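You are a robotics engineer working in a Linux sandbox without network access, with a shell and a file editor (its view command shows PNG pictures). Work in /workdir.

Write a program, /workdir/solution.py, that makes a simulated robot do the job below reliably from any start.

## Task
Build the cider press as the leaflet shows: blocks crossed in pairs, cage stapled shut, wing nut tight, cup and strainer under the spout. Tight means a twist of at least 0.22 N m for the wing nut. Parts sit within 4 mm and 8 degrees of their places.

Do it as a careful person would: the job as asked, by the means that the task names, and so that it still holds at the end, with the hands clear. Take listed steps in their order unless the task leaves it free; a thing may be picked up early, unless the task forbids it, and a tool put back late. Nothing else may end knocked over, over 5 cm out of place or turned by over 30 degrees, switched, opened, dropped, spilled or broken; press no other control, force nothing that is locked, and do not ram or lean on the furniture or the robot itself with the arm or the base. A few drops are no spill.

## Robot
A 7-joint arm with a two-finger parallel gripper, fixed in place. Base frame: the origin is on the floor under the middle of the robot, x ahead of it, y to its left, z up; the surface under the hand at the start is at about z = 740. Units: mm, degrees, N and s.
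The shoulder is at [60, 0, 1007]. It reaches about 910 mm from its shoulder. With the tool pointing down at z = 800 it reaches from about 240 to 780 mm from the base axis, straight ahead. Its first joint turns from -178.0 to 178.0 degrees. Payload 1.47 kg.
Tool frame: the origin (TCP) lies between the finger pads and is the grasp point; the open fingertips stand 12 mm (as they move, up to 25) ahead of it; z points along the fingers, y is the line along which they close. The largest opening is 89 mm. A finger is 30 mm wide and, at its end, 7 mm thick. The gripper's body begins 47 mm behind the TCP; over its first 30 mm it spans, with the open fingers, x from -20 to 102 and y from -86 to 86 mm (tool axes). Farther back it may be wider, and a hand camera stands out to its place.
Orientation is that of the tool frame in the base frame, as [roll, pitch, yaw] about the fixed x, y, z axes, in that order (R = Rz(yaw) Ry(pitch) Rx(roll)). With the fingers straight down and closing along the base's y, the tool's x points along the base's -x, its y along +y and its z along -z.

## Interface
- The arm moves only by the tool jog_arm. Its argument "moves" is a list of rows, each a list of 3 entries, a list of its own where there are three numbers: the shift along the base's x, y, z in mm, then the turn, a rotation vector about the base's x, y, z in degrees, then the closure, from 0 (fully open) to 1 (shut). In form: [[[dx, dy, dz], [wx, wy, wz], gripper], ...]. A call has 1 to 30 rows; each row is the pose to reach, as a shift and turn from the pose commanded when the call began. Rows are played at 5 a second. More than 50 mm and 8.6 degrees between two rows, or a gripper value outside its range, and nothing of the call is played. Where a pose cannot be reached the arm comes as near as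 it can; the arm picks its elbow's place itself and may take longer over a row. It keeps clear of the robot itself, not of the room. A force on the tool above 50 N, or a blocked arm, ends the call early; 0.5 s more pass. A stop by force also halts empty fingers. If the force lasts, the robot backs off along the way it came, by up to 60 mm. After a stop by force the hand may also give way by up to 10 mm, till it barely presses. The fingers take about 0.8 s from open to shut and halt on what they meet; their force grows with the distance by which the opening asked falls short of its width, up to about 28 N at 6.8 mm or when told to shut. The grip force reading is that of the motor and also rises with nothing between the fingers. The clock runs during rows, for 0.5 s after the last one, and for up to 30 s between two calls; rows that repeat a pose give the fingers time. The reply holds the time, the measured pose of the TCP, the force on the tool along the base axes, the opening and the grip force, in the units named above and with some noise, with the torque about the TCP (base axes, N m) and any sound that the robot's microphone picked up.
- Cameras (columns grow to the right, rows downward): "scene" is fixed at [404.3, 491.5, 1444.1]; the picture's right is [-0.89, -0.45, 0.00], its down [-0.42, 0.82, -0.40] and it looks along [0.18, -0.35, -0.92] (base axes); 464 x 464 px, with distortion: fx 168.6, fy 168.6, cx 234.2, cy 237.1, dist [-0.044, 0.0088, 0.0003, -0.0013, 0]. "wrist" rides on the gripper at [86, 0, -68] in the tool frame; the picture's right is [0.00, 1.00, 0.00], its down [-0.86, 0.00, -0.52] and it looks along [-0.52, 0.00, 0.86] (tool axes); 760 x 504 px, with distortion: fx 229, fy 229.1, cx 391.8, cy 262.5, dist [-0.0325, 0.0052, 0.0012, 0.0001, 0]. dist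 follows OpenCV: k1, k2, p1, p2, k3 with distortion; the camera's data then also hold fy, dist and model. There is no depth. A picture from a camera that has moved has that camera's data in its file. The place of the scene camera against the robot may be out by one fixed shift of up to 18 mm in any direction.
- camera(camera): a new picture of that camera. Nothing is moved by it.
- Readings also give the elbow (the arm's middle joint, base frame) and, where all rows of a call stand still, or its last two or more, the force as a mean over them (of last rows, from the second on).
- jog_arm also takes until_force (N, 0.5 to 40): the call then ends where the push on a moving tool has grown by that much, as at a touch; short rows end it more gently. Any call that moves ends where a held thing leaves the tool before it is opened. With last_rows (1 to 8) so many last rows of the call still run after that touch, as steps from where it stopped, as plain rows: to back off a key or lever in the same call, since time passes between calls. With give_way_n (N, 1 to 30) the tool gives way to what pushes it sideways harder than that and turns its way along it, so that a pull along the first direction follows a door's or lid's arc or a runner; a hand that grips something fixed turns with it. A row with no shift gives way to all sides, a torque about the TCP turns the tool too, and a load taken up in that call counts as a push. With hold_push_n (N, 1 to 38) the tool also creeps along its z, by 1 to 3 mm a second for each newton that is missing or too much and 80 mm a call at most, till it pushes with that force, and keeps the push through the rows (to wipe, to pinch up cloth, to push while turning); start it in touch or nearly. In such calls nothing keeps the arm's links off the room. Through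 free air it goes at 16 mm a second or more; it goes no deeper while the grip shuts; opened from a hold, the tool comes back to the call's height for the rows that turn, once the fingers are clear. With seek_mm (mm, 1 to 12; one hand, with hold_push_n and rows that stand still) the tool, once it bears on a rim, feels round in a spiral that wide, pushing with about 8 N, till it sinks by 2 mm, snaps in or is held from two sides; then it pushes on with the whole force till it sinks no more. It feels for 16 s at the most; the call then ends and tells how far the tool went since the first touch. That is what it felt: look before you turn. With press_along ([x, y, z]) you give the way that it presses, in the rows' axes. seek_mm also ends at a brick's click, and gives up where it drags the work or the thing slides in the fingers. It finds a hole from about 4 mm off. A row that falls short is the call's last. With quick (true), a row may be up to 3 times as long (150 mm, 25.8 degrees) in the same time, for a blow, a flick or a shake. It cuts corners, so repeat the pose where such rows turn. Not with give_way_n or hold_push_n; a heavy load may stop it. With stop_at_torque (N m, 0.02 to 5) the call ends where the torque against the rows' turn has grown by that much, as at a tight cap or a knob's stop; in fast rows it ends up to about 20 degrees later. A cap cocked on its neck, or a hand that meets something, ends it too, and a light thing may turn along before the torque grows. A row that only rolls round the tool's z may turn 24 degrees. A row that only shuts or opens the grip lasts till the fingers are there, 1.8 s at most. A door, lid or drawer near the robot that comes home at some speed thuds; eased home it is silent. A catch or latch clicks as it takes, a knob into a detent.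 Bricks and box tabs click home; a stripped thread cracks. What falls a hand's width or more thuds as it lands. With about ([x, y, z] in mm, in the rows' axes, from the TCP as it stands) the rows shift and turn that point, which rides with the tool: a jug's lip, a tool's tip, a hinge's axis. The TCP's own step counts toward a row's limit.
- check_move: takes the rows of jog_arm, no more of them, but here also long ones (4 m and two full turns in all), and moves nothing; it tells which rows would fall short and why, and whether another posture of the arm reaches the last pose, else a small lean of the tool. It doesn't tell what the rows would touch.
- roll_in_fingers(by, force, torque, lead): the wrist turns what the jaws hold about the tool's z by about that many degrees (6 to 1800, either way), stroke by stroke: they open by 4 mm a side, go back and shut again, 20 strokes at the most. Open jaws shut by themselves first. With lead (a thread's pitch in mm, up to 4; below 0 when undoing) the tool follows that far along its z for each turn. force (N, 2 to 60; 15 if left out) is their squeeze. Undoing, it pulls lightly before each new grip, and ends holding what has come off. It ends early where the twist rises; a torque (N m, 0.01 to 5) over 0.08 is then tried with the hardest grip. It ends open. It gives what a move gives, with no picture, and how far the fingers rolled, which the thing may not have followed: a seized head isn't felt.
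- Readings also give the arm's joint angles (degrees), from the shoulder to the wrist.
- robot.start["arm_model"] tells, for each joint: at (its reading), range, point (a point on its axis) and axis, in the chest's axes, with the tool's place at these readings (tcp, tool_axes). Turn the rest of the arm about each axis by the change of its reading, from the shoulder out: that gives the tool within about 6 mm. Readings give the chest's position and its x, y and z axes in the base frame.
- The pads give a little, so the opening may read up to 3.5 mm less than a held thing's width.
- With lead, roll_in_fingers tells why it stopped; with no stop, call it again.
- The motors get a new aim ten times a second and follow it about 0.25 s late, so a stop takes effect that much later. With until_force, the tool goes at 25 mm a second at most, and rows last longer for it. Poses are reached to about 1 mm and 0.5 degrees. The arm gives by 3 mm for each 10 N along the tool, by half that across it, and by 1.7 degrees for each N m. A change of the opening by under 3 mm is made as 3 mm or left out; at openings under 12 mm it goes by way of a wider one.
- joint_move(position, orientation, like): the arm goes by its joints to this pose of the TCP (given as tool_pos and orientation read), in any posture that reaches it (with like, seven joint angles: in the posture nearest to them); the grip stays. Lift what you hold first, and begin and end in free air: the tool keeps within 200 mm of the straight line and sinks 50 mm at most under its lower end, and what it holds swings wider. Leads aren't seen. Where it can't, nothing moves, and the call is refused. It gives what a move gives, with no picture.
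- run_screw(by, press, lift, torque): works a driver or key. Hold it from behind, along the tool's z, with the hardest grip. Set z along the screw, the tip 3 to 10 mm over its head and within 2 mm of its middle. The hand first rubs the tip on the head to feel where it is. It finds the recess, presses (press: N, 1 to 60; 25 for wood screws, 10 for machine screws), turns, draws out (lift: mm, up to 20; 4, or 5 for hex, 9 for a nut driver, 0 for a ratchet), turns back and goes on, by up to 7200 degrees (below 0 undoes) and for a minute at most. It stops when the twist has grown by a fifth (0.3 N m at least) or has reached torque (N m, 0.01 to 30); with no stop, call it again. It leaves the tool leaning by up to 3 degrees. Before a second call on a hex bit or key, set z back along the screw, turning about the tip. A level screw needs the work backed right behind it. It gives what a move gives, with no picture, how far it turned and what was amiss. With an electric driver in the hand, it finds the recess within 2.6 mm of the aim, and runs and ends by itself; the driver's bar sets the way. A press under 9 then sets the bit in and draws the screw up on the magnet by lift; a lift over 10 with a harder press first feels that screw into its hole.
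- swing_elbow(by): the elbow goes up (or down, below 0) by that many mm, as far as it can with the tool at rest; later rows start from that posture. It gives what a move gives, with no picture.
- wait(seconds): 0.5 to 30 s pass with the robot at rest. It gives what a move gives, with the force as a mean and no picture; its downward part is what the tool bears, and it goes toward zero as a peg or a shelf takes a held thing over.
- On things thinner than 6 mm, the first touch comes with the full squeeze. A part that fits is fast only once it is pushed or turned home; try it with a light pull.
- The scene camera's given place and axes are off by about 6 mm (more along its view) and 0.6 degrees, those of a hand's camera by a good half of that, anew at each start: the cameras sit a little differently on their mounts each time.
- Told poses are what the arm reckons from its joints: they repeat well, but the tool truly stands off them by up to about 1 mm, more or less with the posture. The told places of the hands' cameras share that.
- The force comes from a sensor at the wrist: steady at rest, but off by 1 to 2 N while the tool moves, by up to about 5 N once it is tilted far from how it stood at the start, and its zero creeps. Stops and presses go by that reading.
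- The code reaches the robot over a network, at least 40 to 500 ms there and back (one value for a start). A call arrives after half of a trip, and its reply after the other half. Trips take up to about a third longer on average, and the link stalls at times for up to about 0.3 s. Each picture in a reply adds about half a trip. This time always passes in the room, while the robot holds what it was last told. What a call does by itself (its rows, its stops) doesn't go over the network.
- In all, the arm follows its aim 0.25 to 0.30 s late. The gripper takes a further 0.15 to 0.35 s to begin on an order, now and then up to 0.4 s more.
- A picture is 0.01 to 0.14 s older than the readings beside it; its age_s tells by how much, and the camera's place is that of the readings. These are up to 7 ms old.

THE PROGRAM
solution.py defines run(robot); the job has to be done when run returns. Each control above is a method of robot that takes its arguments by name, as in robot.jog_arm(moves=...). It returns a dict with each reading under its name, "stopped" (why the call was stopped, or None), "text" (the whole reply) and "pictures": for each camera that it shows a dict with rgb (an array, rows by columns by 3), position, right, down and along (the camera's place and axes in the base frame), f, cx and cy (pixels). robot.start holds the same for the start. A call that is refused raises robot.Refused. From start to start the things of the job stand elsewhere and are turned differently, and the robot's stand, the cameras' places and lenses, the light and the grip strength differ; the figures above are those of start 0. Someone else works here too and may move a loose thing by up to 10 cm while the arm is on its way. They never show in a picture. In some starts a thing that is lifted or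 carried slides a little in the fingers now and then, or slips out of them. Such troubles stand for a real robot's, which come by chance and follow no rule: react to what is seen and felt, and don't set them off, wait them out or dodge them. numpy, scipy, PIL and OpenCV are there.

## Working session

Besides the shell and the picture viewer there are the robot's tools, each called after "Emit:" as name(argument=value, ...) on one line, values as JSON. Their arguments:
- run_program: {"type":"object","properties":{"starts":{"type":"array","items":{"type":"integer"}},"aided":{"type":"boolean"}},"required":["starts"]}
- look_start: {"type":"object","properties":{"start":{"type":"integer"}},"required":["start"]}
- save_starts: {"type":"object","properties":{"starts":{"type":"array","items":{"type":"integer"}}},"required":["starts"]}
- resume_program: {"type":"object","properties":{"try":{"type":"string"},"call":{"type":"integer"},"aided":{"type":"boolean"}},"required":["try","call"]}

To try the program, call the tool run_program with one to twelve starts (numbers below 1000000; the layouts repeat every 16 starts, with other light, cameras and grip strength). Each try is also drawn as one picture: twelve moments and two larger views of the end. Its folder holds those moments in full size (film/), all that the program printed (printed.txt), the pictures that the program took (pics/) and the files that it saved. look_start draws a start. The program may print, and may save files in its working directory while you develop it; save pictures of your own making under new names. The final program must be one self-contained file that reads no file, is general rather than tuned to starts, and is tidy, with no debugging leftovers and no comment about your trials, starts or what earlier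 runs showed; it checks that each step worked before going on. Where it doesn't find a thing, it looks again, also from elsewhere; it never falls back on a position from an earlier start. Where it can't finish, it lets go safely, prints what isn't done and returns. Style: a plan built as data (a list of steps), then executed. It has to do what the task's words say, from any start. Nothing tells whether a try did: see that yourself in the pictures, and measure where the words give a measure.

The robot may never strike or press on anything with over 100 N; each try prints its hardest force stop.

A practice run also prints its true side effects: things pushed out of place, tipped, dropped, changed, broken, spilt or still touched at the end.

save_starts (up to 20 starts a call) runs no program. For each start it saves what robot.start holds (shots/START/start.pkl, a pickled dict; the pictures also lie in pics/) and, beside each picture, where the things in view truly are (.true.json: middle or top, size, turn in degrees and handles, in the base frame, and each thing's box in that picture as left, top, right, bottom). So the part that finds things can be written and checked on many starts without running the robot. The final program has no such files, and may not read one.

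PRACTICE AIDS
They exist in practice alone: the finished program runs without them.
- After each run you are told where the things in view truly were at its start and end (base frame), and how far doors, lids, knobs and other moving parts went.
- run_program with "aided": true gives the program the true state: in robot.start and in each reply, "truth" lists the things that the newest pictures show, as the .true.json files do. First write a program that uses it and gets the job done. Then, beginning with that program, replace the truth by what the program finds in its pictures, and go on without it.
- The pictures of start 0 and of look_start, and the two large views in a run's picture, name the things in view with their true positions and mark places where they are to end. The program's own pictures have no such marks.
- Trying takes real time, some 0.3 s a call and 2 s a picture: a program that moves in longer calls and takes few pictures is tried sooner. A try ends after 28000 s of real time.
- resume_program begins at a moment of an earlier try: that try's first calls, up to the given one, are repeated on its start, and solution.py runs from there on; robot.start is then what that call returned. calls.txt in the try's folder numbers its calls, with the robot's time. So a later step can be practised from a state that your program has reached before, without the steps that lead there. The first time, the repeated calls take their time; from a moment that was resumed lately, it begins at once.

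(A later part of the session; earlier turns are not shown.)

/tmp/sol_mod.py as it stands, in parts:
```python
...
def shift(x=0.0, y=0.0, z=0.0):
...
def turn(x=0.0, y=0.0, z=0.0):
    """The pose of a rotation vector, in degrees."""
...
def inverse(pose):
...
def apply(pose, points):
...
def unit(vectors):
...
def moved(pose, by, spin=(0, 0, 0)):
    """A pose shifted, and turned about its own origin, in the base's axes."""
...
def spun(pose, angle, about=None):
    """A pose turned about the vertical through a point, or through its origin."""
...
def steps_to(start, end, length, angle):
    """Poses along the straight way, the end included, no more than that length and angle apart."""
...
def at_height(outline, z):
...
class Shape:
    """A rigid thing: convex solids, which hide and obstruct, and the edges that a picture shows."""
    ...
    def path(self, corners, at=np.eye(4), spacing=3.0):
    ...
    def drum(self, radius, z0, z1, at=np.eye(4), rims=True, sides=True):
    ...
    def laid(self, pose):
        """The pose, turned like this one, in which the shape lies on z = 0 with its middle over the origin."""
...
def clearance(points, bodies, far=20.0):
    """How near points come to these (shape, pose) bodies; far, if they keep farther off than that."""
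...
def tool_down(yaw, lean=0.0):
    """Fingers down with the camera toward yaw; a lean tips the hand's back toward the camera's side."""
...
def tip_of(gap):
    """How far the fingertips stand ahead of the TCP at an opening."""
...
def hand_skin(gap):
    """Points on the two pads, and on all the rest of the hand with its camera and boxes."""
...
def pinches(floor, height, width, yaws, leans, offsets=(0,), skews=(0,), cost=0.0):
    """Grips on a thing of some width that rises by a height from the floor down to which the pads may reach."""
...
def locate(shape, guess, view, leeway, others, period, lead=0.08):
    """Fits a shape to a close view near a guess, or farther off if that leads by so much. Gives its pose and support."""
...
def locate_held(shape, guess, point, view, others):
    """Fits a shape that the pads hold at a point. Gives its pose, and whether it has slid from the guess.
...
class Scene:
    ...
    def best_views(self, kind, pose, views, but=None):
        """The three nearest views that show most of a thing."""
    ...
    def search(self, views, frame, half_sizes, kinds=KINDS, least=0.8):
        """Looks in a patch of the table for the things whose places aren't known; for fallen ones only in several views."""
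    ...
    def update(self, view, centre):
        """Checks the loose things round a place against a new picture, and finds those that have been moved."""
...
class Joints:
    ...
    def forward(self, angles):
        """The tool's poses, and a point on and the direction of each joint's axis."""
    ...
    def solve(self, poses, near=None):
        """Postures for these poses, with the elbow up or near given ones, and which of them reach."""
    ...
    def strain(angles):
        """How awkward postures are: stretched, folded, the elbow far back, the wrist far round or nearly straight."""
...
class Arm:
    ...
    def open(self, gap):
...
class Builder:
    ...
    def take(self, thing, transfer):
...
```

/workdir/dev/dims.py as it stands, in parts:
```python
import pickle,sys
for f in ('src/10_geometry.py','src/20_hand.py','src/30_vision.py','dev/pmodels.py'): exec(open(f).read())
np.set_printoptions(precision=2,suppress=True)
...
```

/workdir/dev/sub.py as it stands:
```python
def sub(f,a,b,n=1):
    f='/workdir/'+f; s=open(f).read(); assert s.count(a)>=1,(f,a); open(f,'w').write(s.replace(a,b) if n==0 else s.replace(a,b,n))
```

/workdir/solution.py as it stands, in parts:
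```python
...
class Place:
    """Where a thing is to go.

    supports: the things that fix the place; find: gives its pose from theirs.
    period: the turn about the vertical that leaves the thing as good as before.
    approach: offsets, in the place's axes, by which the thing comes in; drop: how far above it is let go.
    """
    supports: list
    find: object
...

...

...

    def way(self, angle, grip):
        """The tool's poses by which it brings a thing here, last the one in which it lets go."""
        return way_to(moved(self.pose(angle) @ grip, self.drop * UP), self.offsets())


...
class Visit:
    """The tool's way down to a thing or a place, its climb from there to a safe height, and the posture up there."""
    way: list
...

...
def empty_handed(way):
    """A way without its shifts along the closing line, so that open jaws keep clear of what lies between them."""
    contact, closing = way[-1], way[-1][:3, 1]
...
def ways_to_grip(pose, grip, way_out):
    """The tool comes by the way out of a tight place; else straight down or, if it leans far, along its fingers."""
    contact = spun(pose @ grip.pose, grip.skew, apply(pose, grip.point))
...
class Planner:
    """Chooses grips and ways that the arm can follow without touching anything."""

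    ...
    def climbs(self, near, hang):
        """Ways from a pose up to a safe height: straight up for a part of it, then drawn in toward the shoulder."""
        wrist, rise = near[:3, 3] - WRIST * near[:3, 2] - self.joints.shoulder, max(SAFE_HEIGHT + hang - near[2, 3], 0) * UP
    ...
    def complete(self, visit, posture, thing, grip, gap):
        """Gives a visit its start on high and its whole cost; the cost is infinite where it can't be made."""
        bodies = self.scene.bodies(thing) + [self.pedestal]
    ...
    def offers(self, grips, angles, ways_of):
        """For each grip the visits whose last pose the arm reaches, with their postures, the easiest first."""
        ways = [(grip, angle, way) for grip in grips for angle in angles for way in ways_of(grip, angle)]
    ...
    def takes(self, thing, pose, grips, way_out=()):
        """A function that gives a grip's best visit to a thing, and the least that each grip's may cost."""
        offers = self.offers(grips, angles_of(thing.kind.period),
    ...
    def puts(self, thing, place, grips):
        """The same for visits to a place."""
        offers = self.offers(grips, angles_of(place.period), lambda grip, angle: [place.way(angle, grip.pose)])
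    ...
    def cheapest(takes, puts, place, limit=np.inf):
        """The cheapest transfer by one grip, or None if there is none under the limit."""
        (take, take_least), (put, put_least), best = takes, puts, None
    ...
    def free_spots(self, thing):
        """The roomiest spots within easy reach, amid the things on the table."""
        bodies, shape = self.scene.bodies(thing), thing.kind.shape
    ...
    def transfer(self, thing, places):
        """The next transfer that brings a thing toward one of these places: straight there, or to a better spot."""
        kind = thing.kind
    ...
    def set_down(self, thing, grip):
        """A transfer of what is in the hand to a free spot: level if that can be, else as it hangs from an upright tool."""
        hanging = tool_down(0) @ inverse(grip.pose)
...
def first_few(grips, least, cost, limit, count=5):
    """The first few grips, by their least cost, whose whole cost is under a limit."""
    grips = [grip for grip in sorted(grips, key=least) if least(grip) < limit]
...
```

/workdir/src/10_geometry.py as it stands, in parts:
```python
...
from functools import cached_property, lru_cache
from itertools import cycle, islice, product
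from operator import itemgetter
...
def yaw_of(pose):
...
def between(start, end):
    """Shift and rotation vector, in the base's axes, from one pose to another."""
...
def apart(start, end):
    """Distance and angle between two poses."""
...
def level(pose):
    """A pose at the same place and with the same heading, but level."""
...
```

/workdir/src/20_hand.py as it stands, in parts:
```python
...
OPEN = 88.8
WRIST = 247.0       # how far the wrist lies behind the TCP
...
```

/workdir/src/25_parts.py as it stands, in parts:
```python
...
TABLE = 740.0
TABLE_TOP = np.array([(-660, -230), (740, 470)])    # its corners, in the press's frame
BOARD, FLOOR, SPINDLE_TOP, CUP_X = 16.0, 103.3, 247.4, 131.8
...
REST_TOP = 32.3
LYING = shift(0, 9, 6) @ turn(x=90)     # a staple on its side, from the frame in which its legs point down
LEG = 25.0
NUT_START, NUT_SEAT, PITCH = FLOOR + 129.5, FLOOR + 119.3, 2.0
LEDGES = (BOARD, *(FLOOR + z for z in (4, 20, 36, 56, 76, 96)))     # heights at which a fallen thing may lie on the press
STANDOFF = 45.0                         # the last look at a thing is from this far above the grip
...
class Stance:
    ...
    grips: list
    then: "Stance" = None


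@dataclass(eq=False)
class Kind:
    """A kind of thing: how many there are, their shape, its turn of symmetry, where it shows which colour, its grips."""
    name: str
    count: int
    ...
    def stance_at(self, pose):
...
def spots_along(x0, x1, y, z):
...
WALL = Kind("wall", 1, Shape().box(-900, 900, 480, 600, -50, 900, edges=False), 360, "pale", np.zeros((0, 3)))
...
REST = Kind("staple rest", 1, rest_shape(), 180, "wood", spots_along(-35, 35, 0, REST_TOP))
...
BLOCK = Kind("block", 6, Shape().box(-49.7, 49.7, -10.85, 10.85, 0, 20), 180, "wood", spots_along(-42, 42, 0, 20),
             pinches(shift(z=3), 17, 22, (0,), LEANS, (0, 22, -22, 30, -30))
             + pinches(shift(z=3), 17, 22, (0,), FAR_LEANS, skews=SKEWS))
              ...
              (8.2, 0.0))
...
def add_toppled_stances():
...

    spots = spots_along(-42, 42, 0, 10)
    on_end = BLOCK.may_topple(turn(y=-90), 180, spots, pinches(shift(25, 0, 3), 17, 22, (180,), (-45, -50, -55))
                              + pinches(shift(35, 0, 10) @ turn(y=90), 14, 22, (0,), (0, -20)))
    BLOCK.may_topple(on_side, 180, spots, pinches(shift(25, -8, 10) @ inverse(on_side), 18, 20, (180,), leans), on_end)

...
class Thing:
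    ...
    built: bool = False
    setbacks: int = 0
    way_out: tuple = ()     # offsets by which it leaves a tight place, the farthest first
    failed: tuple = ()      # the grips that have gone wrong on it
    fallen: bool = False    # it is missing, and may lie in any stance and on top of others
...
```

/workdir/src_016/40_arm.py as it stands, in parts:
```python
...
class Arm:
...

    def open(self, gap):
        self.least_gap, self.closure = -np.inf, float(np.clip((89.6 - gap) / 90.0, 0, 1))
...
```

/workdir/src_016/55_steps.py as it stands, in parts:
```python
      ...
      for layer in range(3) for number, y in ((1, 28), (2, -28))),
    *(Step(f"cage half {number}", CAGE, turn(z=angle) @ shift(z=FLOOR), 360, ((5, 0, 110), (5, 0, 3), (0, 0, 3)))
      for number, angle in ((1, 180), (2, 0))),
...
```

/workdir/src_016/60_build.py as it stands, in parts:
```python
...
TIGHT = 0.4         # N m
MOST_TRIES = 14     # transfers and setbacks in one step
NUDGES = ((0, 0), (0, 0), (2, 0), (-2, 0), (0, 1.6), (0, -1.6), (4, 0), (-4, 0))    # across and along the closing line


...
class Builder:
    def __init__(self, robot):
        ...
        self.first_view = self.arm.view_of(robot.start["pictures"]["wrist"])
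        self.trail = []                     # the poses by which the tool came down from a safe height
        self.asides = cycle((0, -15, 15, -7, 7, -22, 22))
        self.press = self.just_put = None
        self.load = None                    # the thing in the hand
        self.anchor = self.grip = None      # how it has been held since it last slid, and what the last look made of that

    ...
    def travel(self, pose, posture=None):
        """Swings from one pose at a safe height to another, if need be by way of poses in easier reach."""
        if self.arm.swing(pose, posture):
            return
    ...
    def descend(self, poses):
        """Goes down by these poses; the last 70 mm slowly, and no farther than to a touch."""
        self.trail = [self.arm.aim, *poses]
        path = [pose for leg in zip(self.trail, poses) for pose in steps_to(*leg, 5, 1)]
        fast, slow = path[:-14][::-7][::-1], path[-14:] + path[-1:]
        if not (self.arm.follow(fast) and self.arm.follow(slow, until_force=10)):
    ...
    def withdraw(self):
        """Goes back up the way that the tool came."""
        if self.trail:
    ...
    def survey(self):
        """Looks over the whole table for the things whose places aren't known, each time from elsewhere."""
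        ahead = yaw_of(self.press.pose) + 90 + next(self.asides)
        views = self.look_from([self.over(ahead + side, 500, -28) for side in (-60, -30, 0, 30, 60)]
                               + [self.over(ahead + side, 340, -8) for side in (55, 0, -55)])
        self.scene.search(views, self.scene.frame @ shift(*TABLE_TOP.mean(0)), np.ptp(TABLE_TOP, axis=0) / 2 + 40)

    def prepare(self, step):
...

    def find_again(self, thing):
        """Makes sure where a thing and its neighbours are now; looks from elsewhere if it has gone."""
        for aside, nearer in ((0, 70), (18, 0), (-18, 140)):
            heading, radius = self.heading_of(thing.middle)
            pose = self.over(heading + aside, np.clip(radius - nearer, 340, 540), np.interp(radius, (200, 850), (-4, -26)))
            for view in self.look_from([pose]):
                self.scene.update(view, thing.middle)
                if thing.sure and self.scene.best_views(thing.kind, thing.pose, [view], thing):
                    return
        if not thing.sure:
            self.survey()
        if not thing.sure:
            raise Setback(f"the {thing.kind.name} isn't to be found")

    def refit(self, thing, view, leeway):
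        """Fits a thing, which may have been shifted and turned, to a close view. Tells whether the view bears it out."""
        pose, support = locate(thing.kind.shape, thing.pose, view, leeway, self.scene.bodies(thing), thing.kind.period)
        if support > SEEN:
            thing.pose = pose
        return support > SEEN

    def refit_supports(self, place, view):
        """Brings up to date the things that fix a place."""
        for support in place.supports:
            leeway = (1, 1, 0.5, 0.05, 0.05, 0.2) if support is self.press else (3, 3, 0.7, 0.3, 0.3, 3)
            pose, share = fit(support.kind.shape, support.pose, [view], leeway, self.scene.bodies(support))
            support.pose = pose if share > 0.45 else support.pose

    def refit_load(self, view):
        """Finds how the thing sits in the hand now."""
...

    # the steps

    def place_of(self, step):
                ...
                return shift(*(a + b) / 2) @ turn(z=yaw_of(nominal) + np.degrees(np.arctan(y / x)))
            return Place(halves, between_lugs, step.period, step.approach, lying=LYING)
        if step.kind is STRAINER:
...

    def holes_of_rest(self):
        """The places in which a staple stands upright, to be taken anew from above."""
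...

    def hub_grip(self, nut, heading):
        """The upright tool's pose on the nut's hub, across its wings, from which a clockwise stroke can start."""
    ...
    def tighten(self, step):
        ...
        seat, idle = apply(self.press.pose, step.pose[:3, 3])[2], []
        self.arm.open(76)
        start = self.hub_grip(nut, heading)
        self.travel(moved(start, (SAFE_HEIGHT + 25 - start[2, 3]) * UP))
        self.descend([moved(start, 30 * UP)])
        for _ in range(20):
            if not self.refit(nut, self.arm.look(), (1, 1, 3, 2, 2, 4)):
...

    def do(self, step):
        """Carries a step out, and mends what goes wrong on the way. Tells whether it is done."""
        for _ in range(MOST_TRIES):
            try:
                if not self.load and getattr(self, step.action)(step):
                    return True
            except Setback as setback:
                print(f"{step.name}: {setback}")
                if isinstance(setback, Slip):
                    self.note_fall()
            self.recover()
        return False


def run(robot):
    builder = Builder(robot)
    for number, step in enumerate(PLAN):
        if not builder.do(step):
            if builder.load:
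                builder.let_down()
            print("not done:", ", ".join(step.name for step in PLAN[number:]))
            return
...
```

```bash
cd /workdir && cat > src/50_plan.py <<'E'


# ------------------------------------------------------------ planning moves

SAFE_HEIGHT = TABLE + SPINDLE_TOP + 65      # what swings across the table keeps above this
CARRY_HEIGHT = TABLE + 42                   # a load is carried no higher than this, where nothing stands in its way


@dataclass(eq=False)
class Place:
    """Where a thing is to go.

    supports: the things that fix the place; find: gives its pose from theirs.
    period: the turn about the vertical that leaves the thing as good as before.
    approach: offsets, in the place's axes, by which the thing comes in.
    drop: how far above the place it is let go; slack: how far short of that a touch may stop it.
    """
    supports: list
    find: object
    period: float
    approach: tuple = ((0, 0, STANDOFF),)
    drop: float = 0.0
    slack: float = 6.0
    lying: np.ndarray = field(default_factory=shift)
    most_lean: float = 90.0

    @classmethod
    def on_table(cls, spot, period, lying, drop):
        return cls([], lambda: spot, period, drop=drop, slack=np.inf, lying=inverse(lying))

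    def pose(self, angle):
        return self.find() @ turn(z=angle) @ inverse(self.lying)

    def offsets(self):
        return tuple(self.find()[:3, :3] @ offset for offset in self.approach)

    def way(self, angle, grip):
        """The tool's poses by which it brings a thing here, last the one in which it lets go."""
        contact = moved(self.pose(angle) @ grip.pose, self.drop * UP)
        return along_fingers(contact) if grip.axial and not self.supports else way_to(contact, self.offsets())


@dataclass(eq=False)
class Visit:
    """The tool's way down to a thing or a place, its climb from there to a safe height, and the posture up there."""
    way: list
    angle: float = 0.0
    cost: float = np.inf
    climb: list = None
    posture: np.ndarray = None


@dataclass(eq=False)
class Transfer:
    grip: Grip
    take: Visit
    put: Visit
    place: Place

    @property
    def cost(self):
        return self.grip.cost + self.take.cost + self.put.cost


def angles_of(period):
    return np.arange(0.0, 360.0, period or 30.0)


def way_to(contact, offsets):
    return [moved(contact, offset) for offset in offsets] + [contact]


def along_fingers(contact):
    return way_to(contact, [-1.5 * STANDOFF * contact[:3, 2]])


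def empty_handed(way):
    """A way without its shifts along the closing line, so that open jaws keep clear of what lies between them."""
    contact, closing = way[-1], way[-1][:3, 1]
    offsets = [pose[:3, 3] - contact[:3, 3] for pose in way[:-1]]
    return way_to(contact, [offset - closing * (offset @ closing) for offset in offsets])


def ways_to_grip(pose, grip, way_out):
    """The tool comes by the way out of a tight place; else straight down or, if it leans far, along its fingers."""
    contact = spun(pose @ grip.pose, grip.skew, apply(pose, grip.point))
    if grip.axial:
        return [along_fingers(contact)]
    if way_out or contact[2, 2] < -0.85:
        return [way_to(contact, way_out or [STANDOFF * UP])]
    return [way_to(contact, [STANDOFF * UP]), along_fingers(contact)]


def penalty(room, least, ample):
    return np.inf if room < least else 4 * (max(ample - room, 0) / (ample - least)) ** 2


def first_few(grips, least, cost, limit, count=5):
    """The first few grips, by their least cost, whose whole cost is under a limit."""
    grips = [grip for grip in sorted(grips, key=least) if least(grip) < limit]
    return list(islice((grip for grip in grips if grip.cost + cost(grip) < min(limit, least(grip) + 6)), count))


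class Relief:
    """The heights that points have to keep to pass over things, with the wider a berth the less sure their places."""
    CELL, COUNT = 8.0, 400

    def __init__(self, things):
        self.heights = np.full((self.COUNT, self.COUNT), CARRY_HEIGHT, np.float32)
        for thing in things:
            points, tops = apply(thing.pose, thing.kind.shape.skin), np.zeros_like(self.heights)
            np.maximum.at(tops, self.cells(points), points[:, 2] + 20)
            berth = 3 if thing.built else 5 if thing.sure else 13
            disc = cv2.getStructuringElement(cv2.MORPH_ELLIPSE, (2 * berth + 1,) * 2)
            self.heights = np.maximum(self.heights, cv2.dilate(tops, disc))

    def cells(self, points):
        return tuple(np.clip((points[:, :2] / self.CELL + self.COUNT / 2).astype(int), 0, self.COUNT - 1).T)

    def lift(self, points):
        """How far these points have to be raised together."""
        return (self.heights[self.cells(points)] - points[:, 2]).max()


class Planner:
    """Chooses grips and ways that the arm can follow without touching anything."""

    def __init__(self, joints, scene, fixed_camera):
        self.joints, self.scene, self.fixed_camera = joints, scene, np.array(fixed_camera, float)
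        self.pedestal = Shape().drum(80, -300, 90), shift(*joints.shoulder)

    # ways

    def hand_cost(self, pose, gap, bodies):
        pads, rest = (apply(pose, points) for points in hand_skin(gap))
        if pads[:, 2].min() < TABLE + 1:
            return np.inf
        return max(penalty(min(clearance(rest, bodies, 12), rest[:, 2].min() - TABLE), 3, 12),
                   penalty(clearance(pads, bodies, 4), 1, 4))

    def arm_cost(self, postures, bodies):
        links = self.joints.links(postures).reshape(-1, 3)
        return (self.joints.strain(postures).max() + penalty(clearance(links, bodies, 90), 55, 90)
                + penalty(np.linalg.norm(links - self.fixed_camera, axis=1).min(), 115, 170))

    def allows(self, poses, near, gap, bodies):
        """Whether the arm, in postures near these, can take its hand through these poses."""
        postures, reached = self.joints.solve(poses, np.broadcast_to(near, (len(poses), 7)))
        return (reached.all() and self.arm_cost(postures, bodies) < np.inf
                and all(self.hand_cost(pose, gap, bodies) < np.inf for pose in poses))

    def climbs(self, near, hang):
        """Ways from a pose up to a safe height: straight up for a part of it, then drawn in toward the shoulder."""
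        wrist, rise = near[:3, 3] - WRIST * near[:3, 2] - self.joints.shoulder, SAFE_HEIGHT + hang - near[2, 3]
        out, reach, rise = unit(wrist * (1, 1, 0)), np.linalg.norm(wrist[:2]), max(rise, 0) * UP
        radii = sorted({np.clip(reach, *span) for span in ((240, 540), (310, 450), (310, 360))}, reverse=True)
        if reach > 600:     # hardly farther in than keeps the arm's stretch the same
            radii.append(np.sqrt(wrist @ wrist - (wrist + rise)[2] ** 2) - 20)
        for radius in radii:
            for share in (0.25, 0.0, 0.6) if radius != reach else (0.0,):
                yield [near, moved(near, share * rise), moved(near, rise + out * (radius - reach))]

    def complete(self, visit, posture, thing, grip, gap):
        """Gives a visit its start on high and its whole cost; the cost is infinite where it can't be made."""
        bodies = self.scene.bodies(thing) + [self.pedestal]
        load = apply(inverse(grip.pose), thing.kind.shape.corners)
        contact, near, low = visit.way[-1], visit.way[0], 0.0
        visit.cost = np.inf
        for pose in [near, *steps_to(near, visit.way[1], 20, 90), *visit.way[2:]][::-1]:
            low = max(low, self.hand_cost(pose, gap, bodies))
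            if low == np.inf:
                return visit
        for climb in self.climbs(near, max(25.0, contact[2, 3] - apply(contact, load)[:, 2].min())):
            poses = [pose for leg in zip(climb, climb[1:]) for pose in steps_to(*leg, 45, 90)]
            postures, reached = self.joints.solve([contact, near, *poses], [posture] * (len(poses) + 2))
            total, high = low + self.arm_cost(postures, bodies) if reached.all() else np.inf, 0.0
            for pose in poses[:-1]:
                if total + high < visit.cost:
                    high = max(high, self.hand_cost(pose, gap, bodies) - low,
                               penalty(clearance(apply(pose, load), bodies, 15), 3, 15))
            if total + high < visit.cost:
                visit.cost, visit.climb, visit.posture = total + high, climb[1:], postures[-1]
            if visit.cost < low + self.joints.strain(posture[None])[0] + 1:
                break
        return visit

    def way_up(self, pose, posture, thing, grip):
        """The climb to a safe height from a pose in the open."""
        visit = self.complete(Visit([pose, pose]), posture, thing, grip, grip.width)
        return visit.climb or [moved(pose, max(SAFE_HEIGHT + 70 - pose[2, 3], 0) * UP)]

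    def route(self, start, posture, visit, thing, grip):
        """Poses that carry a load as low as they can, up to one straight over a visit's way; none if there are none."""
        bodies, load = self.scene.bodies(thing) + [self.pedestal], apply(inverse(grip.pose), thing.kind.shape.skin)
        ends = self.joints.solve([start, visit.way[0]], [posture, visit.posture])[0]
        postures = np.linspace(*ends, 200)
        poses = self.joints.forward(postures)[0]
        strides = [max(length / 22, angle / 5.5) for length, angle in map(apart, poses, poses[1:])]
        chosen = [0, *np.nonzero(np.diff(np.cumsum(strides).astype(int)))[0] + 1, -1]
        postures, poses, count = postures[chosen], poses[chosen], len(chosen)
        poses[0], poses[-1] = start, visit.way[0]

        relief = Relief(other for other in self.scene.things if other is not thing and other.kind is not WALL)
        points = np.vstack([load, *hand_skin(grip.width)])
        needs = poses[:, 2, 3] + [relief.lift(apply(pose, points)) for pose in poses]
        needs[[0, -1]] = np.maximum(needs[[0, -1]], poses[[0, -1], 2, 3])
        slopes = 30 * np.maximum(np.abs(np.arange(count) - np.arange(count)[:, None]) - 1, 0)
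        for _ in range(8):
            poses[:, 2, 3] = (needs - slopes).max(1)
            postures = self.joints.solve(poses, postures)[0]
            close = np.array([clearance(links, bodies, 70) < 70 for links in self.joints.links(postures)])
            if not close.any():
                break
            needs[close] = poses[close, 2, 3] + 25

        rise, fall = steps_to(start, poses[0], 20, 90), steps_to(poses[-1], visit.way[0], 20, 90)[:-1]
        near = np.vstack([postures[[0] * len(rise)], postures[1:], postures[[-1] * len(fall)]])
        clear = all(clearance(apply(pose, load), bodies, 2) >= 2 for pose in rise + fall)
        return [*rise, *poses[1:]] if clear and self.allows([*rise, *poses[1:], *fall], near, grip.width, bodies) else []

    # grips

    def offers(self, grips, angles, ways_of):
        """For each grip the visits whose last pose the arm reaches, with their postures, the easiest first."""
        ways = [(grip, angle, way) for grip in grips for angle in angles for way in ways_of(grip, angle)]
        offers = {grip: [] for grip in grips}
        if ways:
            postures, reached = self.joints.solve([way[-1] for _, _, way in ways])
            strains = self.joints.strain(postures)
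            for index in np.argsort(strains, kind="stable"):
                grip, angle, way = ways[index]
                if reached[index]:
                    offers[grip].append((Visit(way, angle, strains[index]), postures[index]))
        return offers

    def best_visit(self, offers, thing, grip, gap):
        best = Visit([])
        for visit, posture in offers:
            if visit.cost + 0.3 < best.cost:
                best = min(best, self.complete(visit, posture, thing, grip, gap), key=lambda visit: visit.cost)
        return best

    def takes(self, thing, pose, grips, way_out=()):
        """A function that gives a grip's best visit to a thing, and the least that each grip's may cost."""
        stance = thing.kind.stance_at(pose)
        offers = self.offers(grips, angles_of(stance.period), lambda grip, angle: ways_to_grip(
            pose @ inverse(stance.pose) @ turn(z=angle) @ stance.pose, grip, way_out))
        return (lru_cache(None)(lambda grip: self.best_visit(offers[grip], thing, grip, grip.opening)),
                {grip: found[0][0].cost if found else np.inf for grip, found in offers.items()})

    def puts(self, thing, place, grips):
        """The same for visits to a place."""
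        offers = self.offers(grips, angles_of(place.period), lambda grip, angle: [place.way(angle, grip)])
        for found in offers.values():
            if found and -found[0][0].way[-1][2, 2] < np.cos(np.radians(place.most_lean)):
                found.clear()
        return (lru_cache(None)(lambda grip: self.best_visit(offers[grip], thing, grip, grip.release)),
                {grip: found[0][0].cost if found else np.inf for grip, found in offers.items()})

    @staticmethod
    def cheapest(takes, puts, place, limit=np.inf):
        """The cheapest transfer by one grip, or None if there is none under the limit."""
        (take, take_least), (put, put_least), best = takes, puts, None
        least = {grip: grip.cost + take_least[grip] + put_least[grip] for grip in take_least if grip in put_least}
        for grip in sorted(least, key=least.get):
            if least[grip] >= limit:
                break
            if grip.cost + take_least[grip] + put(grip).cost < limit:
                transfer = Transfer(grip, take(grip), put(grip), place)
                if transfer.cost < limit:
                    best, limit = transfer, transfer.cost
        return best

    def free_spots(self, thing):
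        """The roomiest spots within easy reach, amid the things on the table."""
        bodies, shape = self.scene.bodies(thing), thing.kind.shape
        spots = np.vstack([arc(radius, count=73) for radius in (380, 450, 520, 590)]) + self.joints.shoulder[:2]
        spots = at_height(spots, TABLE)
        spots = spots[self.scene.on_table(spots, 110)]
        room = np.array([clearance(spot + np.outer((5, 50, 100), UP), bodies, 160) for spot in spots])
        merit = room - np.linalg.norm(spots - thing.pose[:3, 3], axis=1) / 10
        chosen = []
        for index in np.argsort(-merit):
            if room[index] > np.linalg.norm(shape.half[:2]) + 15 and all(
                    np.linalg.norm(spots[index] - spot) > 90 for spot in chosen):
                chosen.append(spots[index])
        return [shift(*spot) for spot in chosen[:4]]

    def free_places(self, thing):
        """Places on the table for a thing as it stands or, if it has toppled, in its next stance."""
        stance = thing.stance
        return [Place.on_table(spot, 0, (stance.then or stance).pose, stance.drop) for spot in self.free_spots(thing)]

    def transfer(self, thing, places):
        """The next transfer that brings a thing toward one of these places: straight there, or to a better spot."""
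        stance = thing.stance
        grips = [grip for grip in stance.grips if grip not in thing.failed]
        straight = [grip for grip in stance.grips if not grip.skew]
        takes = self.takes(thing, thing.pose, grips, thing.way_out)
        puts = {place: self.puts(thing, place, straight) for place in places}

        def onward(takes, limit):
            found = (self.cheapest(takes, puts[place], place, limit) for place in places)
            return min(filter(None, found), key=lambda transfer: transfer.cost, default=None)

        best = onward(takes, np.inf)
        limit = best.cost - 7 if best else np.inf
        first_grips = first_few(grips, lambda grip: grip.cost + takes[1][grip], lambda grip: takes[0](grip).cost, limit)
        from_above = [grip for grip in straight if (stance.pose @ grip.pose)[2, 2] < -0.5]
        last_grips = [grip for put, least in puts.values() for grip in
                      first_few(from_above, lambda grip: grip.cost + least[grip], lambda grip: put(grip).cost, limit)]
        for spot in self.free_spots(thing) if first_grips and last_grips else []:
            for angle in np.arange(0, stance.period or 1, 30):
                place = Place.on_table(spot @ turn(z=angle), stance.period, stance.pose, stance.drop)
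                second = onward(self.takes(thing, place.pose(0), list(dict.fromkeys(last_grips))), limit)
                first = second and self.cheapest(takes, self.puts(thing, place, first_grips), place, limit - second.cost)
                if first:
                    best, limit = first, first.cost + second.cost
        return best

    def set_down(self, thing, grip):
        """A transfer of what is in the hand to a free spot: level if that can be, else as it hangs from an upright tool."""
        hanging = thing.kind.shape.laid(tool_down(0) @ inverse(grip.pose))
        for (lying, drop), spot in product(((thing.kind.stances[0].pose, 0), (hanging, 1)), self.free_spots(thing)):
            place = Place.on_table(spot, 0, lying, drop)
            visit = self.puts(thing, place, [grip])[0](grip)
            if visit.cost < np.inf:
                return Transfer(grip, visit, visit, place)
        return None
E
python3 - <<'E'
import sys; sys.path.insert(0,'dev')
from sub import sub
sub('src/25_parts.py','''    then: "Stance" = None
''','''    then: "Stance" = None

    @property
    def drop(self):
        """How far above the table a thing that was taken from this stance is let go."""
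        return 2.0 if self.then else 0.0
''')
sub('src/55_steps.py','((5, 0, 110), (5, 0, 3), (0, 0, 3))','((50, 0, 35), (5, 0, 35), (5, 0, 3), (0, 0, 3))')
E
```

```text
(no output)
```

```bash
cd /workdir && python3 - <<'E'
import sys; sys.path.insert(0,'dev')
from sub import sub
f='src/50_plan.py'
sub(f,'''    def way(self, angle, grip):''','''    def way_out(self):
        return tuple(offset + self.drop * UP for offset in self.offsets()) if self.supports else ()

    def way(self, angle, grip):''')
sub(f,'''        for (lying, drop), spot in product(((thing.kind.stances[0].pose, 0), (hanging, 1)), self.free_spots(thing)):
''','''        fall = max(1.0, tip_of(grip.width) + 3 - (hanging @ grip.pose)[2, 3])
        for (lying, drop), spot in product(((thing.kind.stances[0].pose, 0), (hanging, fall)), self.free_spots(thing)):
''')
f='src/40_arm.py'
sub(f,'''    @property
    def twist(self):''','''    @property
    def angles(self):
        return np.array(self.reading["joint angles"], float)

    @property
    def twist(self):''')
sub(f,'''    def open(self, gap):''','''    def raise_elbow(self):
        """Brings the elbow back up if it has wandered to one side."""
        if abs(self.angles[2]) > 12:
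            with suppress(self.robot.Refused):
                self.arrived(self.robot.swing_elbow(by=60), self.aim)

    def open(self, gap):''')
sub('src/25_parts.py','''    setbacks: int = 0
''','''    setbacks: int = 0
    falls: int = 0
''')
f='src/60_build.py'
sub(f,'''MOST_TRIES = 14     # transfers and setbacks in one step
NUDGES = ((0, 0), (0, 0), (2, 0), (-2, 0), (0, 1.6), (0, -1.6), (4, 0), (-4, 0))    # across and along the closing line
''','''MOST_TRIES = 20     # transfers and setbacks in one step
NUDGES = ((0, 0), (0, 0), (-2, 0), (2, 0), (0, 1.6), (0, -1.6), (-4, 0), (4, 0))    # across and along the closing line
SWEEPS = ((0, 0.8), (-15, 0.8), (15, 0.68), (-7, 0.8), (7, 0.68), (-22, 0.8), (22, 0.68))   # turn aside, least merit
''')
sub(f,'''        self.trail = []                     # the poses by which the tool came down from a safe height
        self.asides = cycle((0, -15, 15, -7, 7, -22, 22))
        self.press = self.just_put = None
        self.load = None                    # the thing in the hand
''','''        self.trail = []                     # the tool's way back to a safe height, from the top down
        self.sweeps = cycle(SWEEPS)
        self.press = self.just_put = None
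        self.load, self.slid = None, False  # the thing in the hand, and whether it has slid there
''')
sub(f,'''        """Swings from one pose at a safe height to another, if need be by way of poses in easier reach."""
''','''        """Swings at a safe height to a pose up there, if need be by way of poses in easier reach."""
        self.withdraw()
''')
sub(f,'''        self.trail = [self.arm.aim, *poses]
        path = [pose for leg in zip(self.trail, poses) for pose in steps_to(*leg, 5, 1)]
''','''        self.trail = (self.trail or [self.arm.aim]) + poses
        path = [pose for leg in zip([self.arm.aim, *poses], poses) for pose in steps_to(*leg, 5, 1)]
''')
sub(f,'''        """Goes back up the way that the tool came."""''','''        """Goes back up to a safe height."""''')
sub(f,'''        ahead = yaw_of(self.press.pose) + 90 + next(self.asides)
''','''        aside, least = next(self.sweeps)
        ahead = yaw_of(self.press.pose) + 90 + aside
''')
sub(f,'''        self.scene.search(views, self.scene.frame @ shift(*TABLE_TOP.mean(0)), np.ptp(TABLE_TOP, axis=0) / 2 + 40)
''','''        self.scene.search(views, self.scene.frame @ shift(*TABLE_TOP.mean(0)), np.ptp(TABLE_TOP, axis=0) / 2 + 40,
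                          least=least)
''')
s=open(f).read()
a=s.index('    def find_again(self'); b=s.index('    def refit(self')
s=s[:a]+'''    def find_again(self, thing):
        """Makes sure where a thing and its neighbours are now; looks from elsewhere if it has gone."""
        views = []
        if thing.fallen:
            self.withdraw()
            self.arm.open(OPEN)
        for aside, nearer in ((0, 70), (18, 0), (-18, 140)):
            heading, radius = self.heading_of(thing.middle)
            pose = self.over(heading + aside, np.clip(radius - nearer, 340, 540), np.interp(radius, (200, 850), (-4, -26)))
            for view in self.look_from([pose]):
                views.append(view)
                self.scene.update(view, thing.middle)
                if thing.sure and self.scene.best_views(thing.kind, thing.pose, [view], thing):
                    return
        self.scene.search(views, shift(*thing.middle[:2], TABLE), (300, 300), [thing.kind])
        if not thing.sure:
            self.survey()
        if not thing.sure:
            thing.fallen = True
            raise Setback(f"the {thing.kind.name} isn't to be found")

    def lose(self, thing):
        """Notes that a thing has left the hand, and may lie in any way somewhere under it."""
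        self.load = self.grip = None
        thing.pose, thing.way_out = shift(*self.arm.pose[:2, 3], TABLE), ()
        thing.sure, thing.fallen, thing.falls = False, True, thing.falls + 1

'''+s[b:]
a=s.index('    def refit_load(self'); b=s.index('    # the steps')
s=s[:a]+'''    def refit_load(self):
        """Looks how the thing sits in the hand now; a slide counts if it shows from a little higher too. Gives the view."""
        thing, anchor = self.load, self.anchor
        for second_look in (False, True):
            if second_look:
                self.arm.line(moved(self.arm.aim, 12 * UP), step=5, until_force=8)
            view = self.arm.look()
            thing.pose, slid = locate_held(thing.kind.shape, view.tool @ inverse(anchor.pose), anchor.point, view,
                                           self.scene.bodies(thing))
            self.grip = replace(anchor, pose=inverse(thing.pose) @ view.tool)
            if not slid:
                return view
        self.anchor, self.slid = self.grip, True
        return view

    def refit_released(self, thing, goal, view, may_catch):
        """Fits a thing that has been let go: as it would settle at its goal or, if it may have caught, as it was held."""
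        shape, others = thing.kind.shape, self.scene.bodies(thing)
        by, spin = between(goal @ shift(*shape.middle), thing.pose @ shift(*shape.middle))
        settled = spun(moved(goal, by * (1, 1, 0)), spin[2], apply(goal, shape.middle) + by)
        pose, support = locate(shape, settled, view, (3, 3, 0.5, 0.3, 0.3, 4), others, thing.kind.period, 0.25)
        if may_catch and support < 0.72:
            caught, merit = locate(shape, thing.pose, view, (3, 3, 3, 4, 4, 4), others, thing.kind.period, 0.25)
            if merit > support + 0.12 and apply(caught - goal, shape.middle)[2] > 1:
                pose, support = caught, merit
        thing.pose = pose
        return support > SEEN

    # carrying

    def grasp(self, thing, grip, way):
        """Goes in along a way, takes hold of a thing and brings it back out."""
        self.arm.rebase()
        inward = empty_handed(way)
        self.arm.line(*inward, step=5, until_force=8)
        if apart(self.arm.pose, way[-1])[0] > 3:
            self.arm.line(inward[0], step=12, settle=0)
            raise Setback("the fingers met something")
        holding = self.arm.shut(grip.width)
        if thing.kind is BLOCK and thing.falls and abs(self.arm.gap + grip.width - sum(BLOCK_SIDES)) < 0.7:
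            quarter = turn(x=90 if grip.width == BLOCK_SIDES[0] else -90)     # it lies on its other side
            thing.pose, holding = thing.pose @ shift(z=10) @ quarter @ shift(z=-10), False
        if not holding:
            self.arm.open(grip.opening if not thing.way_out else grip.release)
            self.arm.line(*inward[-2::-1], step=12, settle=0)
            raise Setback(f"the grip on the {thing.kind.name} failed")
        self.load, self.slid, self.anchor, self.grip = thing, False, grip, grip
        self.arm.line(*way[-2::-1], step=12, settle=0)

    def take(self, thing, transfer):
        grip, visit, place, expected = transfer.grip, transfer.take, transfer.place, thing.pose
        self.travel(visit.climb[-1], visit.posture)
        self.arm.open(grip.opening)
        thing.failed += (grip,)
        self.descend([visit.climb[0], visit.way[0]])
        thing.sure = self.refit(thing, self.arm.look(), (4, 4, 6 if thing.kind is WASHER else 1, 0.5, 0.5, 4))
        distance, angle = error_of(thing, expected)
        if not thing.sure or distance > 7 or angle > 10:
            thing.failed = thing.failed[:-1] if thing.sure else thing.failed
            thing.fallen = not thing.sure and thing.falls > 0
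            raise Setback(f"the {thing.kind.name} isn't where it was seen")
        thing.haunts = (thing.pose, thing.way_out), (place.pose(transfer.put.angle), place.way_out())
        correction = between(visit.way[-1], thing.pose @ inverse(expected) @ visit.way[-1])
        self.grasp(thing, grip, [moved(pose, *correction) for pose in visit.way])
        thing.failed = ()

    def skim(self, route):
        """Follows a low route with the load. Tells whether it came to the end."""
        try:
            for first in range(0, len(route), 15):
                if not self.arm.follow(route[first:first + 15]):
                    return False
                self.arm.raise_elbow()
            return True
        finally:
            self.trail = self.planner.way_up(self.arm.pose, self.arm.angles, self.load, self.grip)[::-1]

    def carry(self, transfer):
        """Brings the load to the start of its way into a place: low over the table if that can be, else high."""
        visit = transfer.put
        route = self.planner.route(self.arm.aim, self.arm.angles, visit, self.load, self.grip)
        low = bool(route) and self.skim(route)
        if not low:
            self.travel(visit.climb[-1], visit.posture)
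        self.trail = visit.climb[::-1]
        self.refit_load()
        near = self.way_in(transfer)[0]
        self.descend([near] if low else [moved(visit.climb[0], *between(visit.way[0], near)), near])

    def way_in(self, transfer):
        """The way to a transfer's place for the thing as it now sits in the hand."""
        thing, grip, place = self.load, self.grip, transfer.place
        way = place.way(transfer.put.angle, grip)
        if self.slid and ((thing.kind is STAPLE and place.supports) or not self.planner.allows(
                way, transfer.put.posture, grip.release, self.scene.bodies(thing))):
            raise Setback(f"the {thing.kind.name} has slid too far in the fingers")
        return way

    def lower(self, transfer):
        """Lowers the load into its place. Where it meets something on the way, lifts it and looks again."""
        slack = transfer.place.slack
        for count, (across, along) in enumerate(NUDGES):
            if self.slid and count >= 4:
                break
            view = self.refit_load()
            self.refit_supports(transfer.place, view)
            closing = view.tool[:3, 1]
            way = [moved(pose, along * closing + across * np.cross(closing, UP)) for pose in self.way_in(transfer)]
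            self.arm.rebase()
            self.arm.line(way[0], step=5)
            self.arm.line(*way[1:], step=5, until_force=8)
            short = between(way[-1], self.arm.pose)[0]
            if np.linalg.norm(short[:2]) < slack / 2 and short[2] < slack:
                return way
            self.arm.line(*(pose for pose in way[::-1] if pose[2, 3] > self.arm.pose[2, 3] - 1), step=10, settle=2)
        raise Setback(f"the {self.load.kind.name} doesn't go into its place")

    def let_go(self, transfer, way):
        """Opens the jaws, backs out and looks where the thing has come to rest, unless it was let fall on the table."""
        thing, grip, place = self.load, self.grip, transfer.place
        thing.pose, thing.way_out = moved(self.arm.pose @ inverse(grip.pose), -place.drop * UP), place.way_out()
        self.just_put, self.load, self.grip = thing, None, None
        self.arm.open(grip.release)
        self.arm.line(*empty_handed(way[:-1] + [self.arm.aim])[-2::-1], step=15, settle=2)
        if place.drop and not place.supports:
            thing.haunts = ((thing.pose, ()),)
            return self.lose(thing)
        view = self.arm.look()
        if not self.refit_released(thing, place.pose(transfer.put.angle), view, bool(place.supports)):
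            self.lose(thing)
            raise Setback(f"the {thing.kind.name} isn't where it was put")
        self.refit_supports(place, view)

    def put(self, transfer, exact=False):
        """Puts the load in a transfer's place; if that has to be exact, sets it right while it is a little off."""
        thing, place = self.load, transfer.place
        self.carry(transfer)
        for most_distance, most_angle in ((2.2, 5), (2.8, 6), (3.4, 7)):
            self.let_go(transfer, self.lower(transfer))
            distance, angle = error_of(thing, place.pose(transfer.put.angle))
            if not exact or (distance < most_distance and angle < most_angle):
                return self.withdraw()
            if distance > 12 or angle > 15:
                break
            self.grasp(thing, transfer.grip, way_to(thing.pose @ transfer.grip.pose, place.offsets()))
        raise Setback(f"the {thing.kind.name} is off its place")

    def put_aside(self):
        """Frees the hand of a load that couldn't be put in its place."""
        transfer = self.planner.set_down(self.load, self.grip)
        if not transfer:
            raise Setback(f"there is no room to set the {self.load.kind.name} down")
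        self.put(transfer)

    def make_room(self, thing):
        """Moves a loose part away from a thing that it hems in."""
        parts = [other for other in self.scene.things
                 if other is not thing and other.kind.grips and other.sure and not other.built]
        gaps = {other: clearance(apply(other.pose, other.kind.shape.skin), [thing.body], 90) for other in parts}
        for other in sorted(parts, key=gaps.get):
            transfer = gaps[other] < 90 and self.planner.transfer(other, self.planner.free_places(other))
            if transfer:
                self.take(other, transfer)
                return self.put(transfer)

    def retire(self):
        """Leaves the hand empty and clear of the work. A load that is left is lowered till it touches, and let go."""
        if self.load:
            top = self.arm.pose
            with suppress(Slip):
                self.arm.line(moved(top, (TABLE - top[2, 3]) * UP), step=5, until_force=6)
            self.arm.open(self.grip.release)
            self.arm.line(top)
        self.withdraw()

'''+s[b:]
a=s.index('    def holes_of_rest(self'); b=s.index('    def hub_grip(self')
s=s[:a]+'''    def places_for(self, thing, goal):
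        """Where a thing may go next: upright if it has toppled, a lying staple into its rest, or else to its goal."""
        if thing.stance.then:
            return self.planner.free_places(thing)
        if thing.kind is STAPLE and thing.pose[2, 2] > 0.7:
            rest = self.choose(REST)
            return [Place([rest], lambda x=x: level(rest.pose) @ shift(x, 0, REST_TOP) @ turn(z=90), 180,
                          ((0, 0, LEG - 2),), drop=14, lying=LYING, most_lean=58) for x in (24, -24)]
        return [goal]

    def choose(self, kind):
        """The loose thing of a kind to go for: one that has been set down near its place or has fallen, else the handiest."""
        if all(thing.built for thing in self.scene.of(kind)):
            self.survey()
        loose = [thing for thing in self.scene.of(kind) if not thing.built]
        if not loose:
            raise Setback(f"no {kind.name} is to be found")
        return min(loose, key=lambda thing: (not thing.way_out, thing.setbacks // 3, not thing.falls,
                                             abs(self.heading_of(thing.middle)[1] - 480)))

    def install(self, step):
        """Makes one transfer toward a part's place. Tells whether the part is now there."""
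        for thing in self.scene.things:
            if thing.fallen:
                self.find_again(thing)
        thing, goal = self.choose(step.kind), self.place_of(step)
        try:
            if step.kind is STAPLE and thing.pose[2, 2] > 0.7:
                self.find_again(self.choose(REST))
            if thing is not self.just_put or not thing.sure:
                self.find_again(thing)
            self.just_put = None
            transfer = self.planner.transfer(thing, self.places_for(thing, goal))
            if not transfer:
                if not thing.failed:
                    self.make_room(thing)
                thing.failed = ()
                raise Setback(f"there is no safe grip on the {thing.kind.name}")
            self.take(thing, transfer)
            self.put(transfer, exact=transfer.place is goal)
        except Setback:
            thing.setbacks += 1
            raise
        thing.built = transfer.place is goal
        return thing.built

'''+s[b:]
a=s.index('    def do(self')
s=s[:a]+'''    def do(self, step):
        """Carries a step out, and mends what goes wrong on the way. Tells whether it is done."""
        for _ in range(MOST_TRIES):
            try:
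                if self.load:
                    self.put_aside()
                elif getattr(self, step.action)(step):
                    return True
            except Setback as setback:
                print(f"{step.name}: {setback}")
                if isinstance(setback, Slip):
                    self.lose(self.load)
        return False


def run(robot):
    builder = Builder(robot)
    left = list(dropwhile(builder.do, PLAN))
    builder.retire()
    print("not done: " + ", ".join(step.name for step in left) if left else "the cider press is built")
'''
open(f,'w').write(s)
sub(f,'''        self.arm.open(76)
        start = self.hub_grip(nut, heading)
        self.travel(moved(start, (SAFE_HEIGHT + 25 - start[2, 3]) * UP))
''','''        start = self.hub_grip(nut, heading)
        self.travel(moved(start, (SAFE_HEIGHT + 25 - start[2, 3]) * UP))
        self.arm.open(76)
''')
sub(f,'''step.period, step.approach, lying=LYING)''','''step.period, step.approach, slack=12, lying=LYING)''')
sub('src/10_geometry.py','import cycle, islice','import cycle, dropwhile, islice')
f='src/25_parts.py'
sub(f,'LEG = 25.0\n','LEG = 25.0\nBLOCK_SIDES = 22, 20                    # as the jaws read them: its width and its height\n')
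sub(f,'pinches(shift(z=3), 17, 22, (0,)','pinches(shift(z=3), 17, BLOCK_SIDES[0], (0,)',0)
sub(f,'''    spots = spots_along(-42, 42, 0, 10)
''','''    spots, (width, height) = spots_along(-42, 42, 0, 10), BLOCK_SIDES
''')
sub(f,'17, 22, (180,)','17, width, (180,)')
sub(f,'14, 22, (0,), (0, -20)','14, width, (0,), (0, -20)')
sub(f,'18, 20, (180,)','18, height, (180,)')
E
grep -n "apply(caught" src/60_build.py
```

```text
194:            if merit > support + 0.12 and apply(caught - goal, shape.middle)[2] > 1:
```

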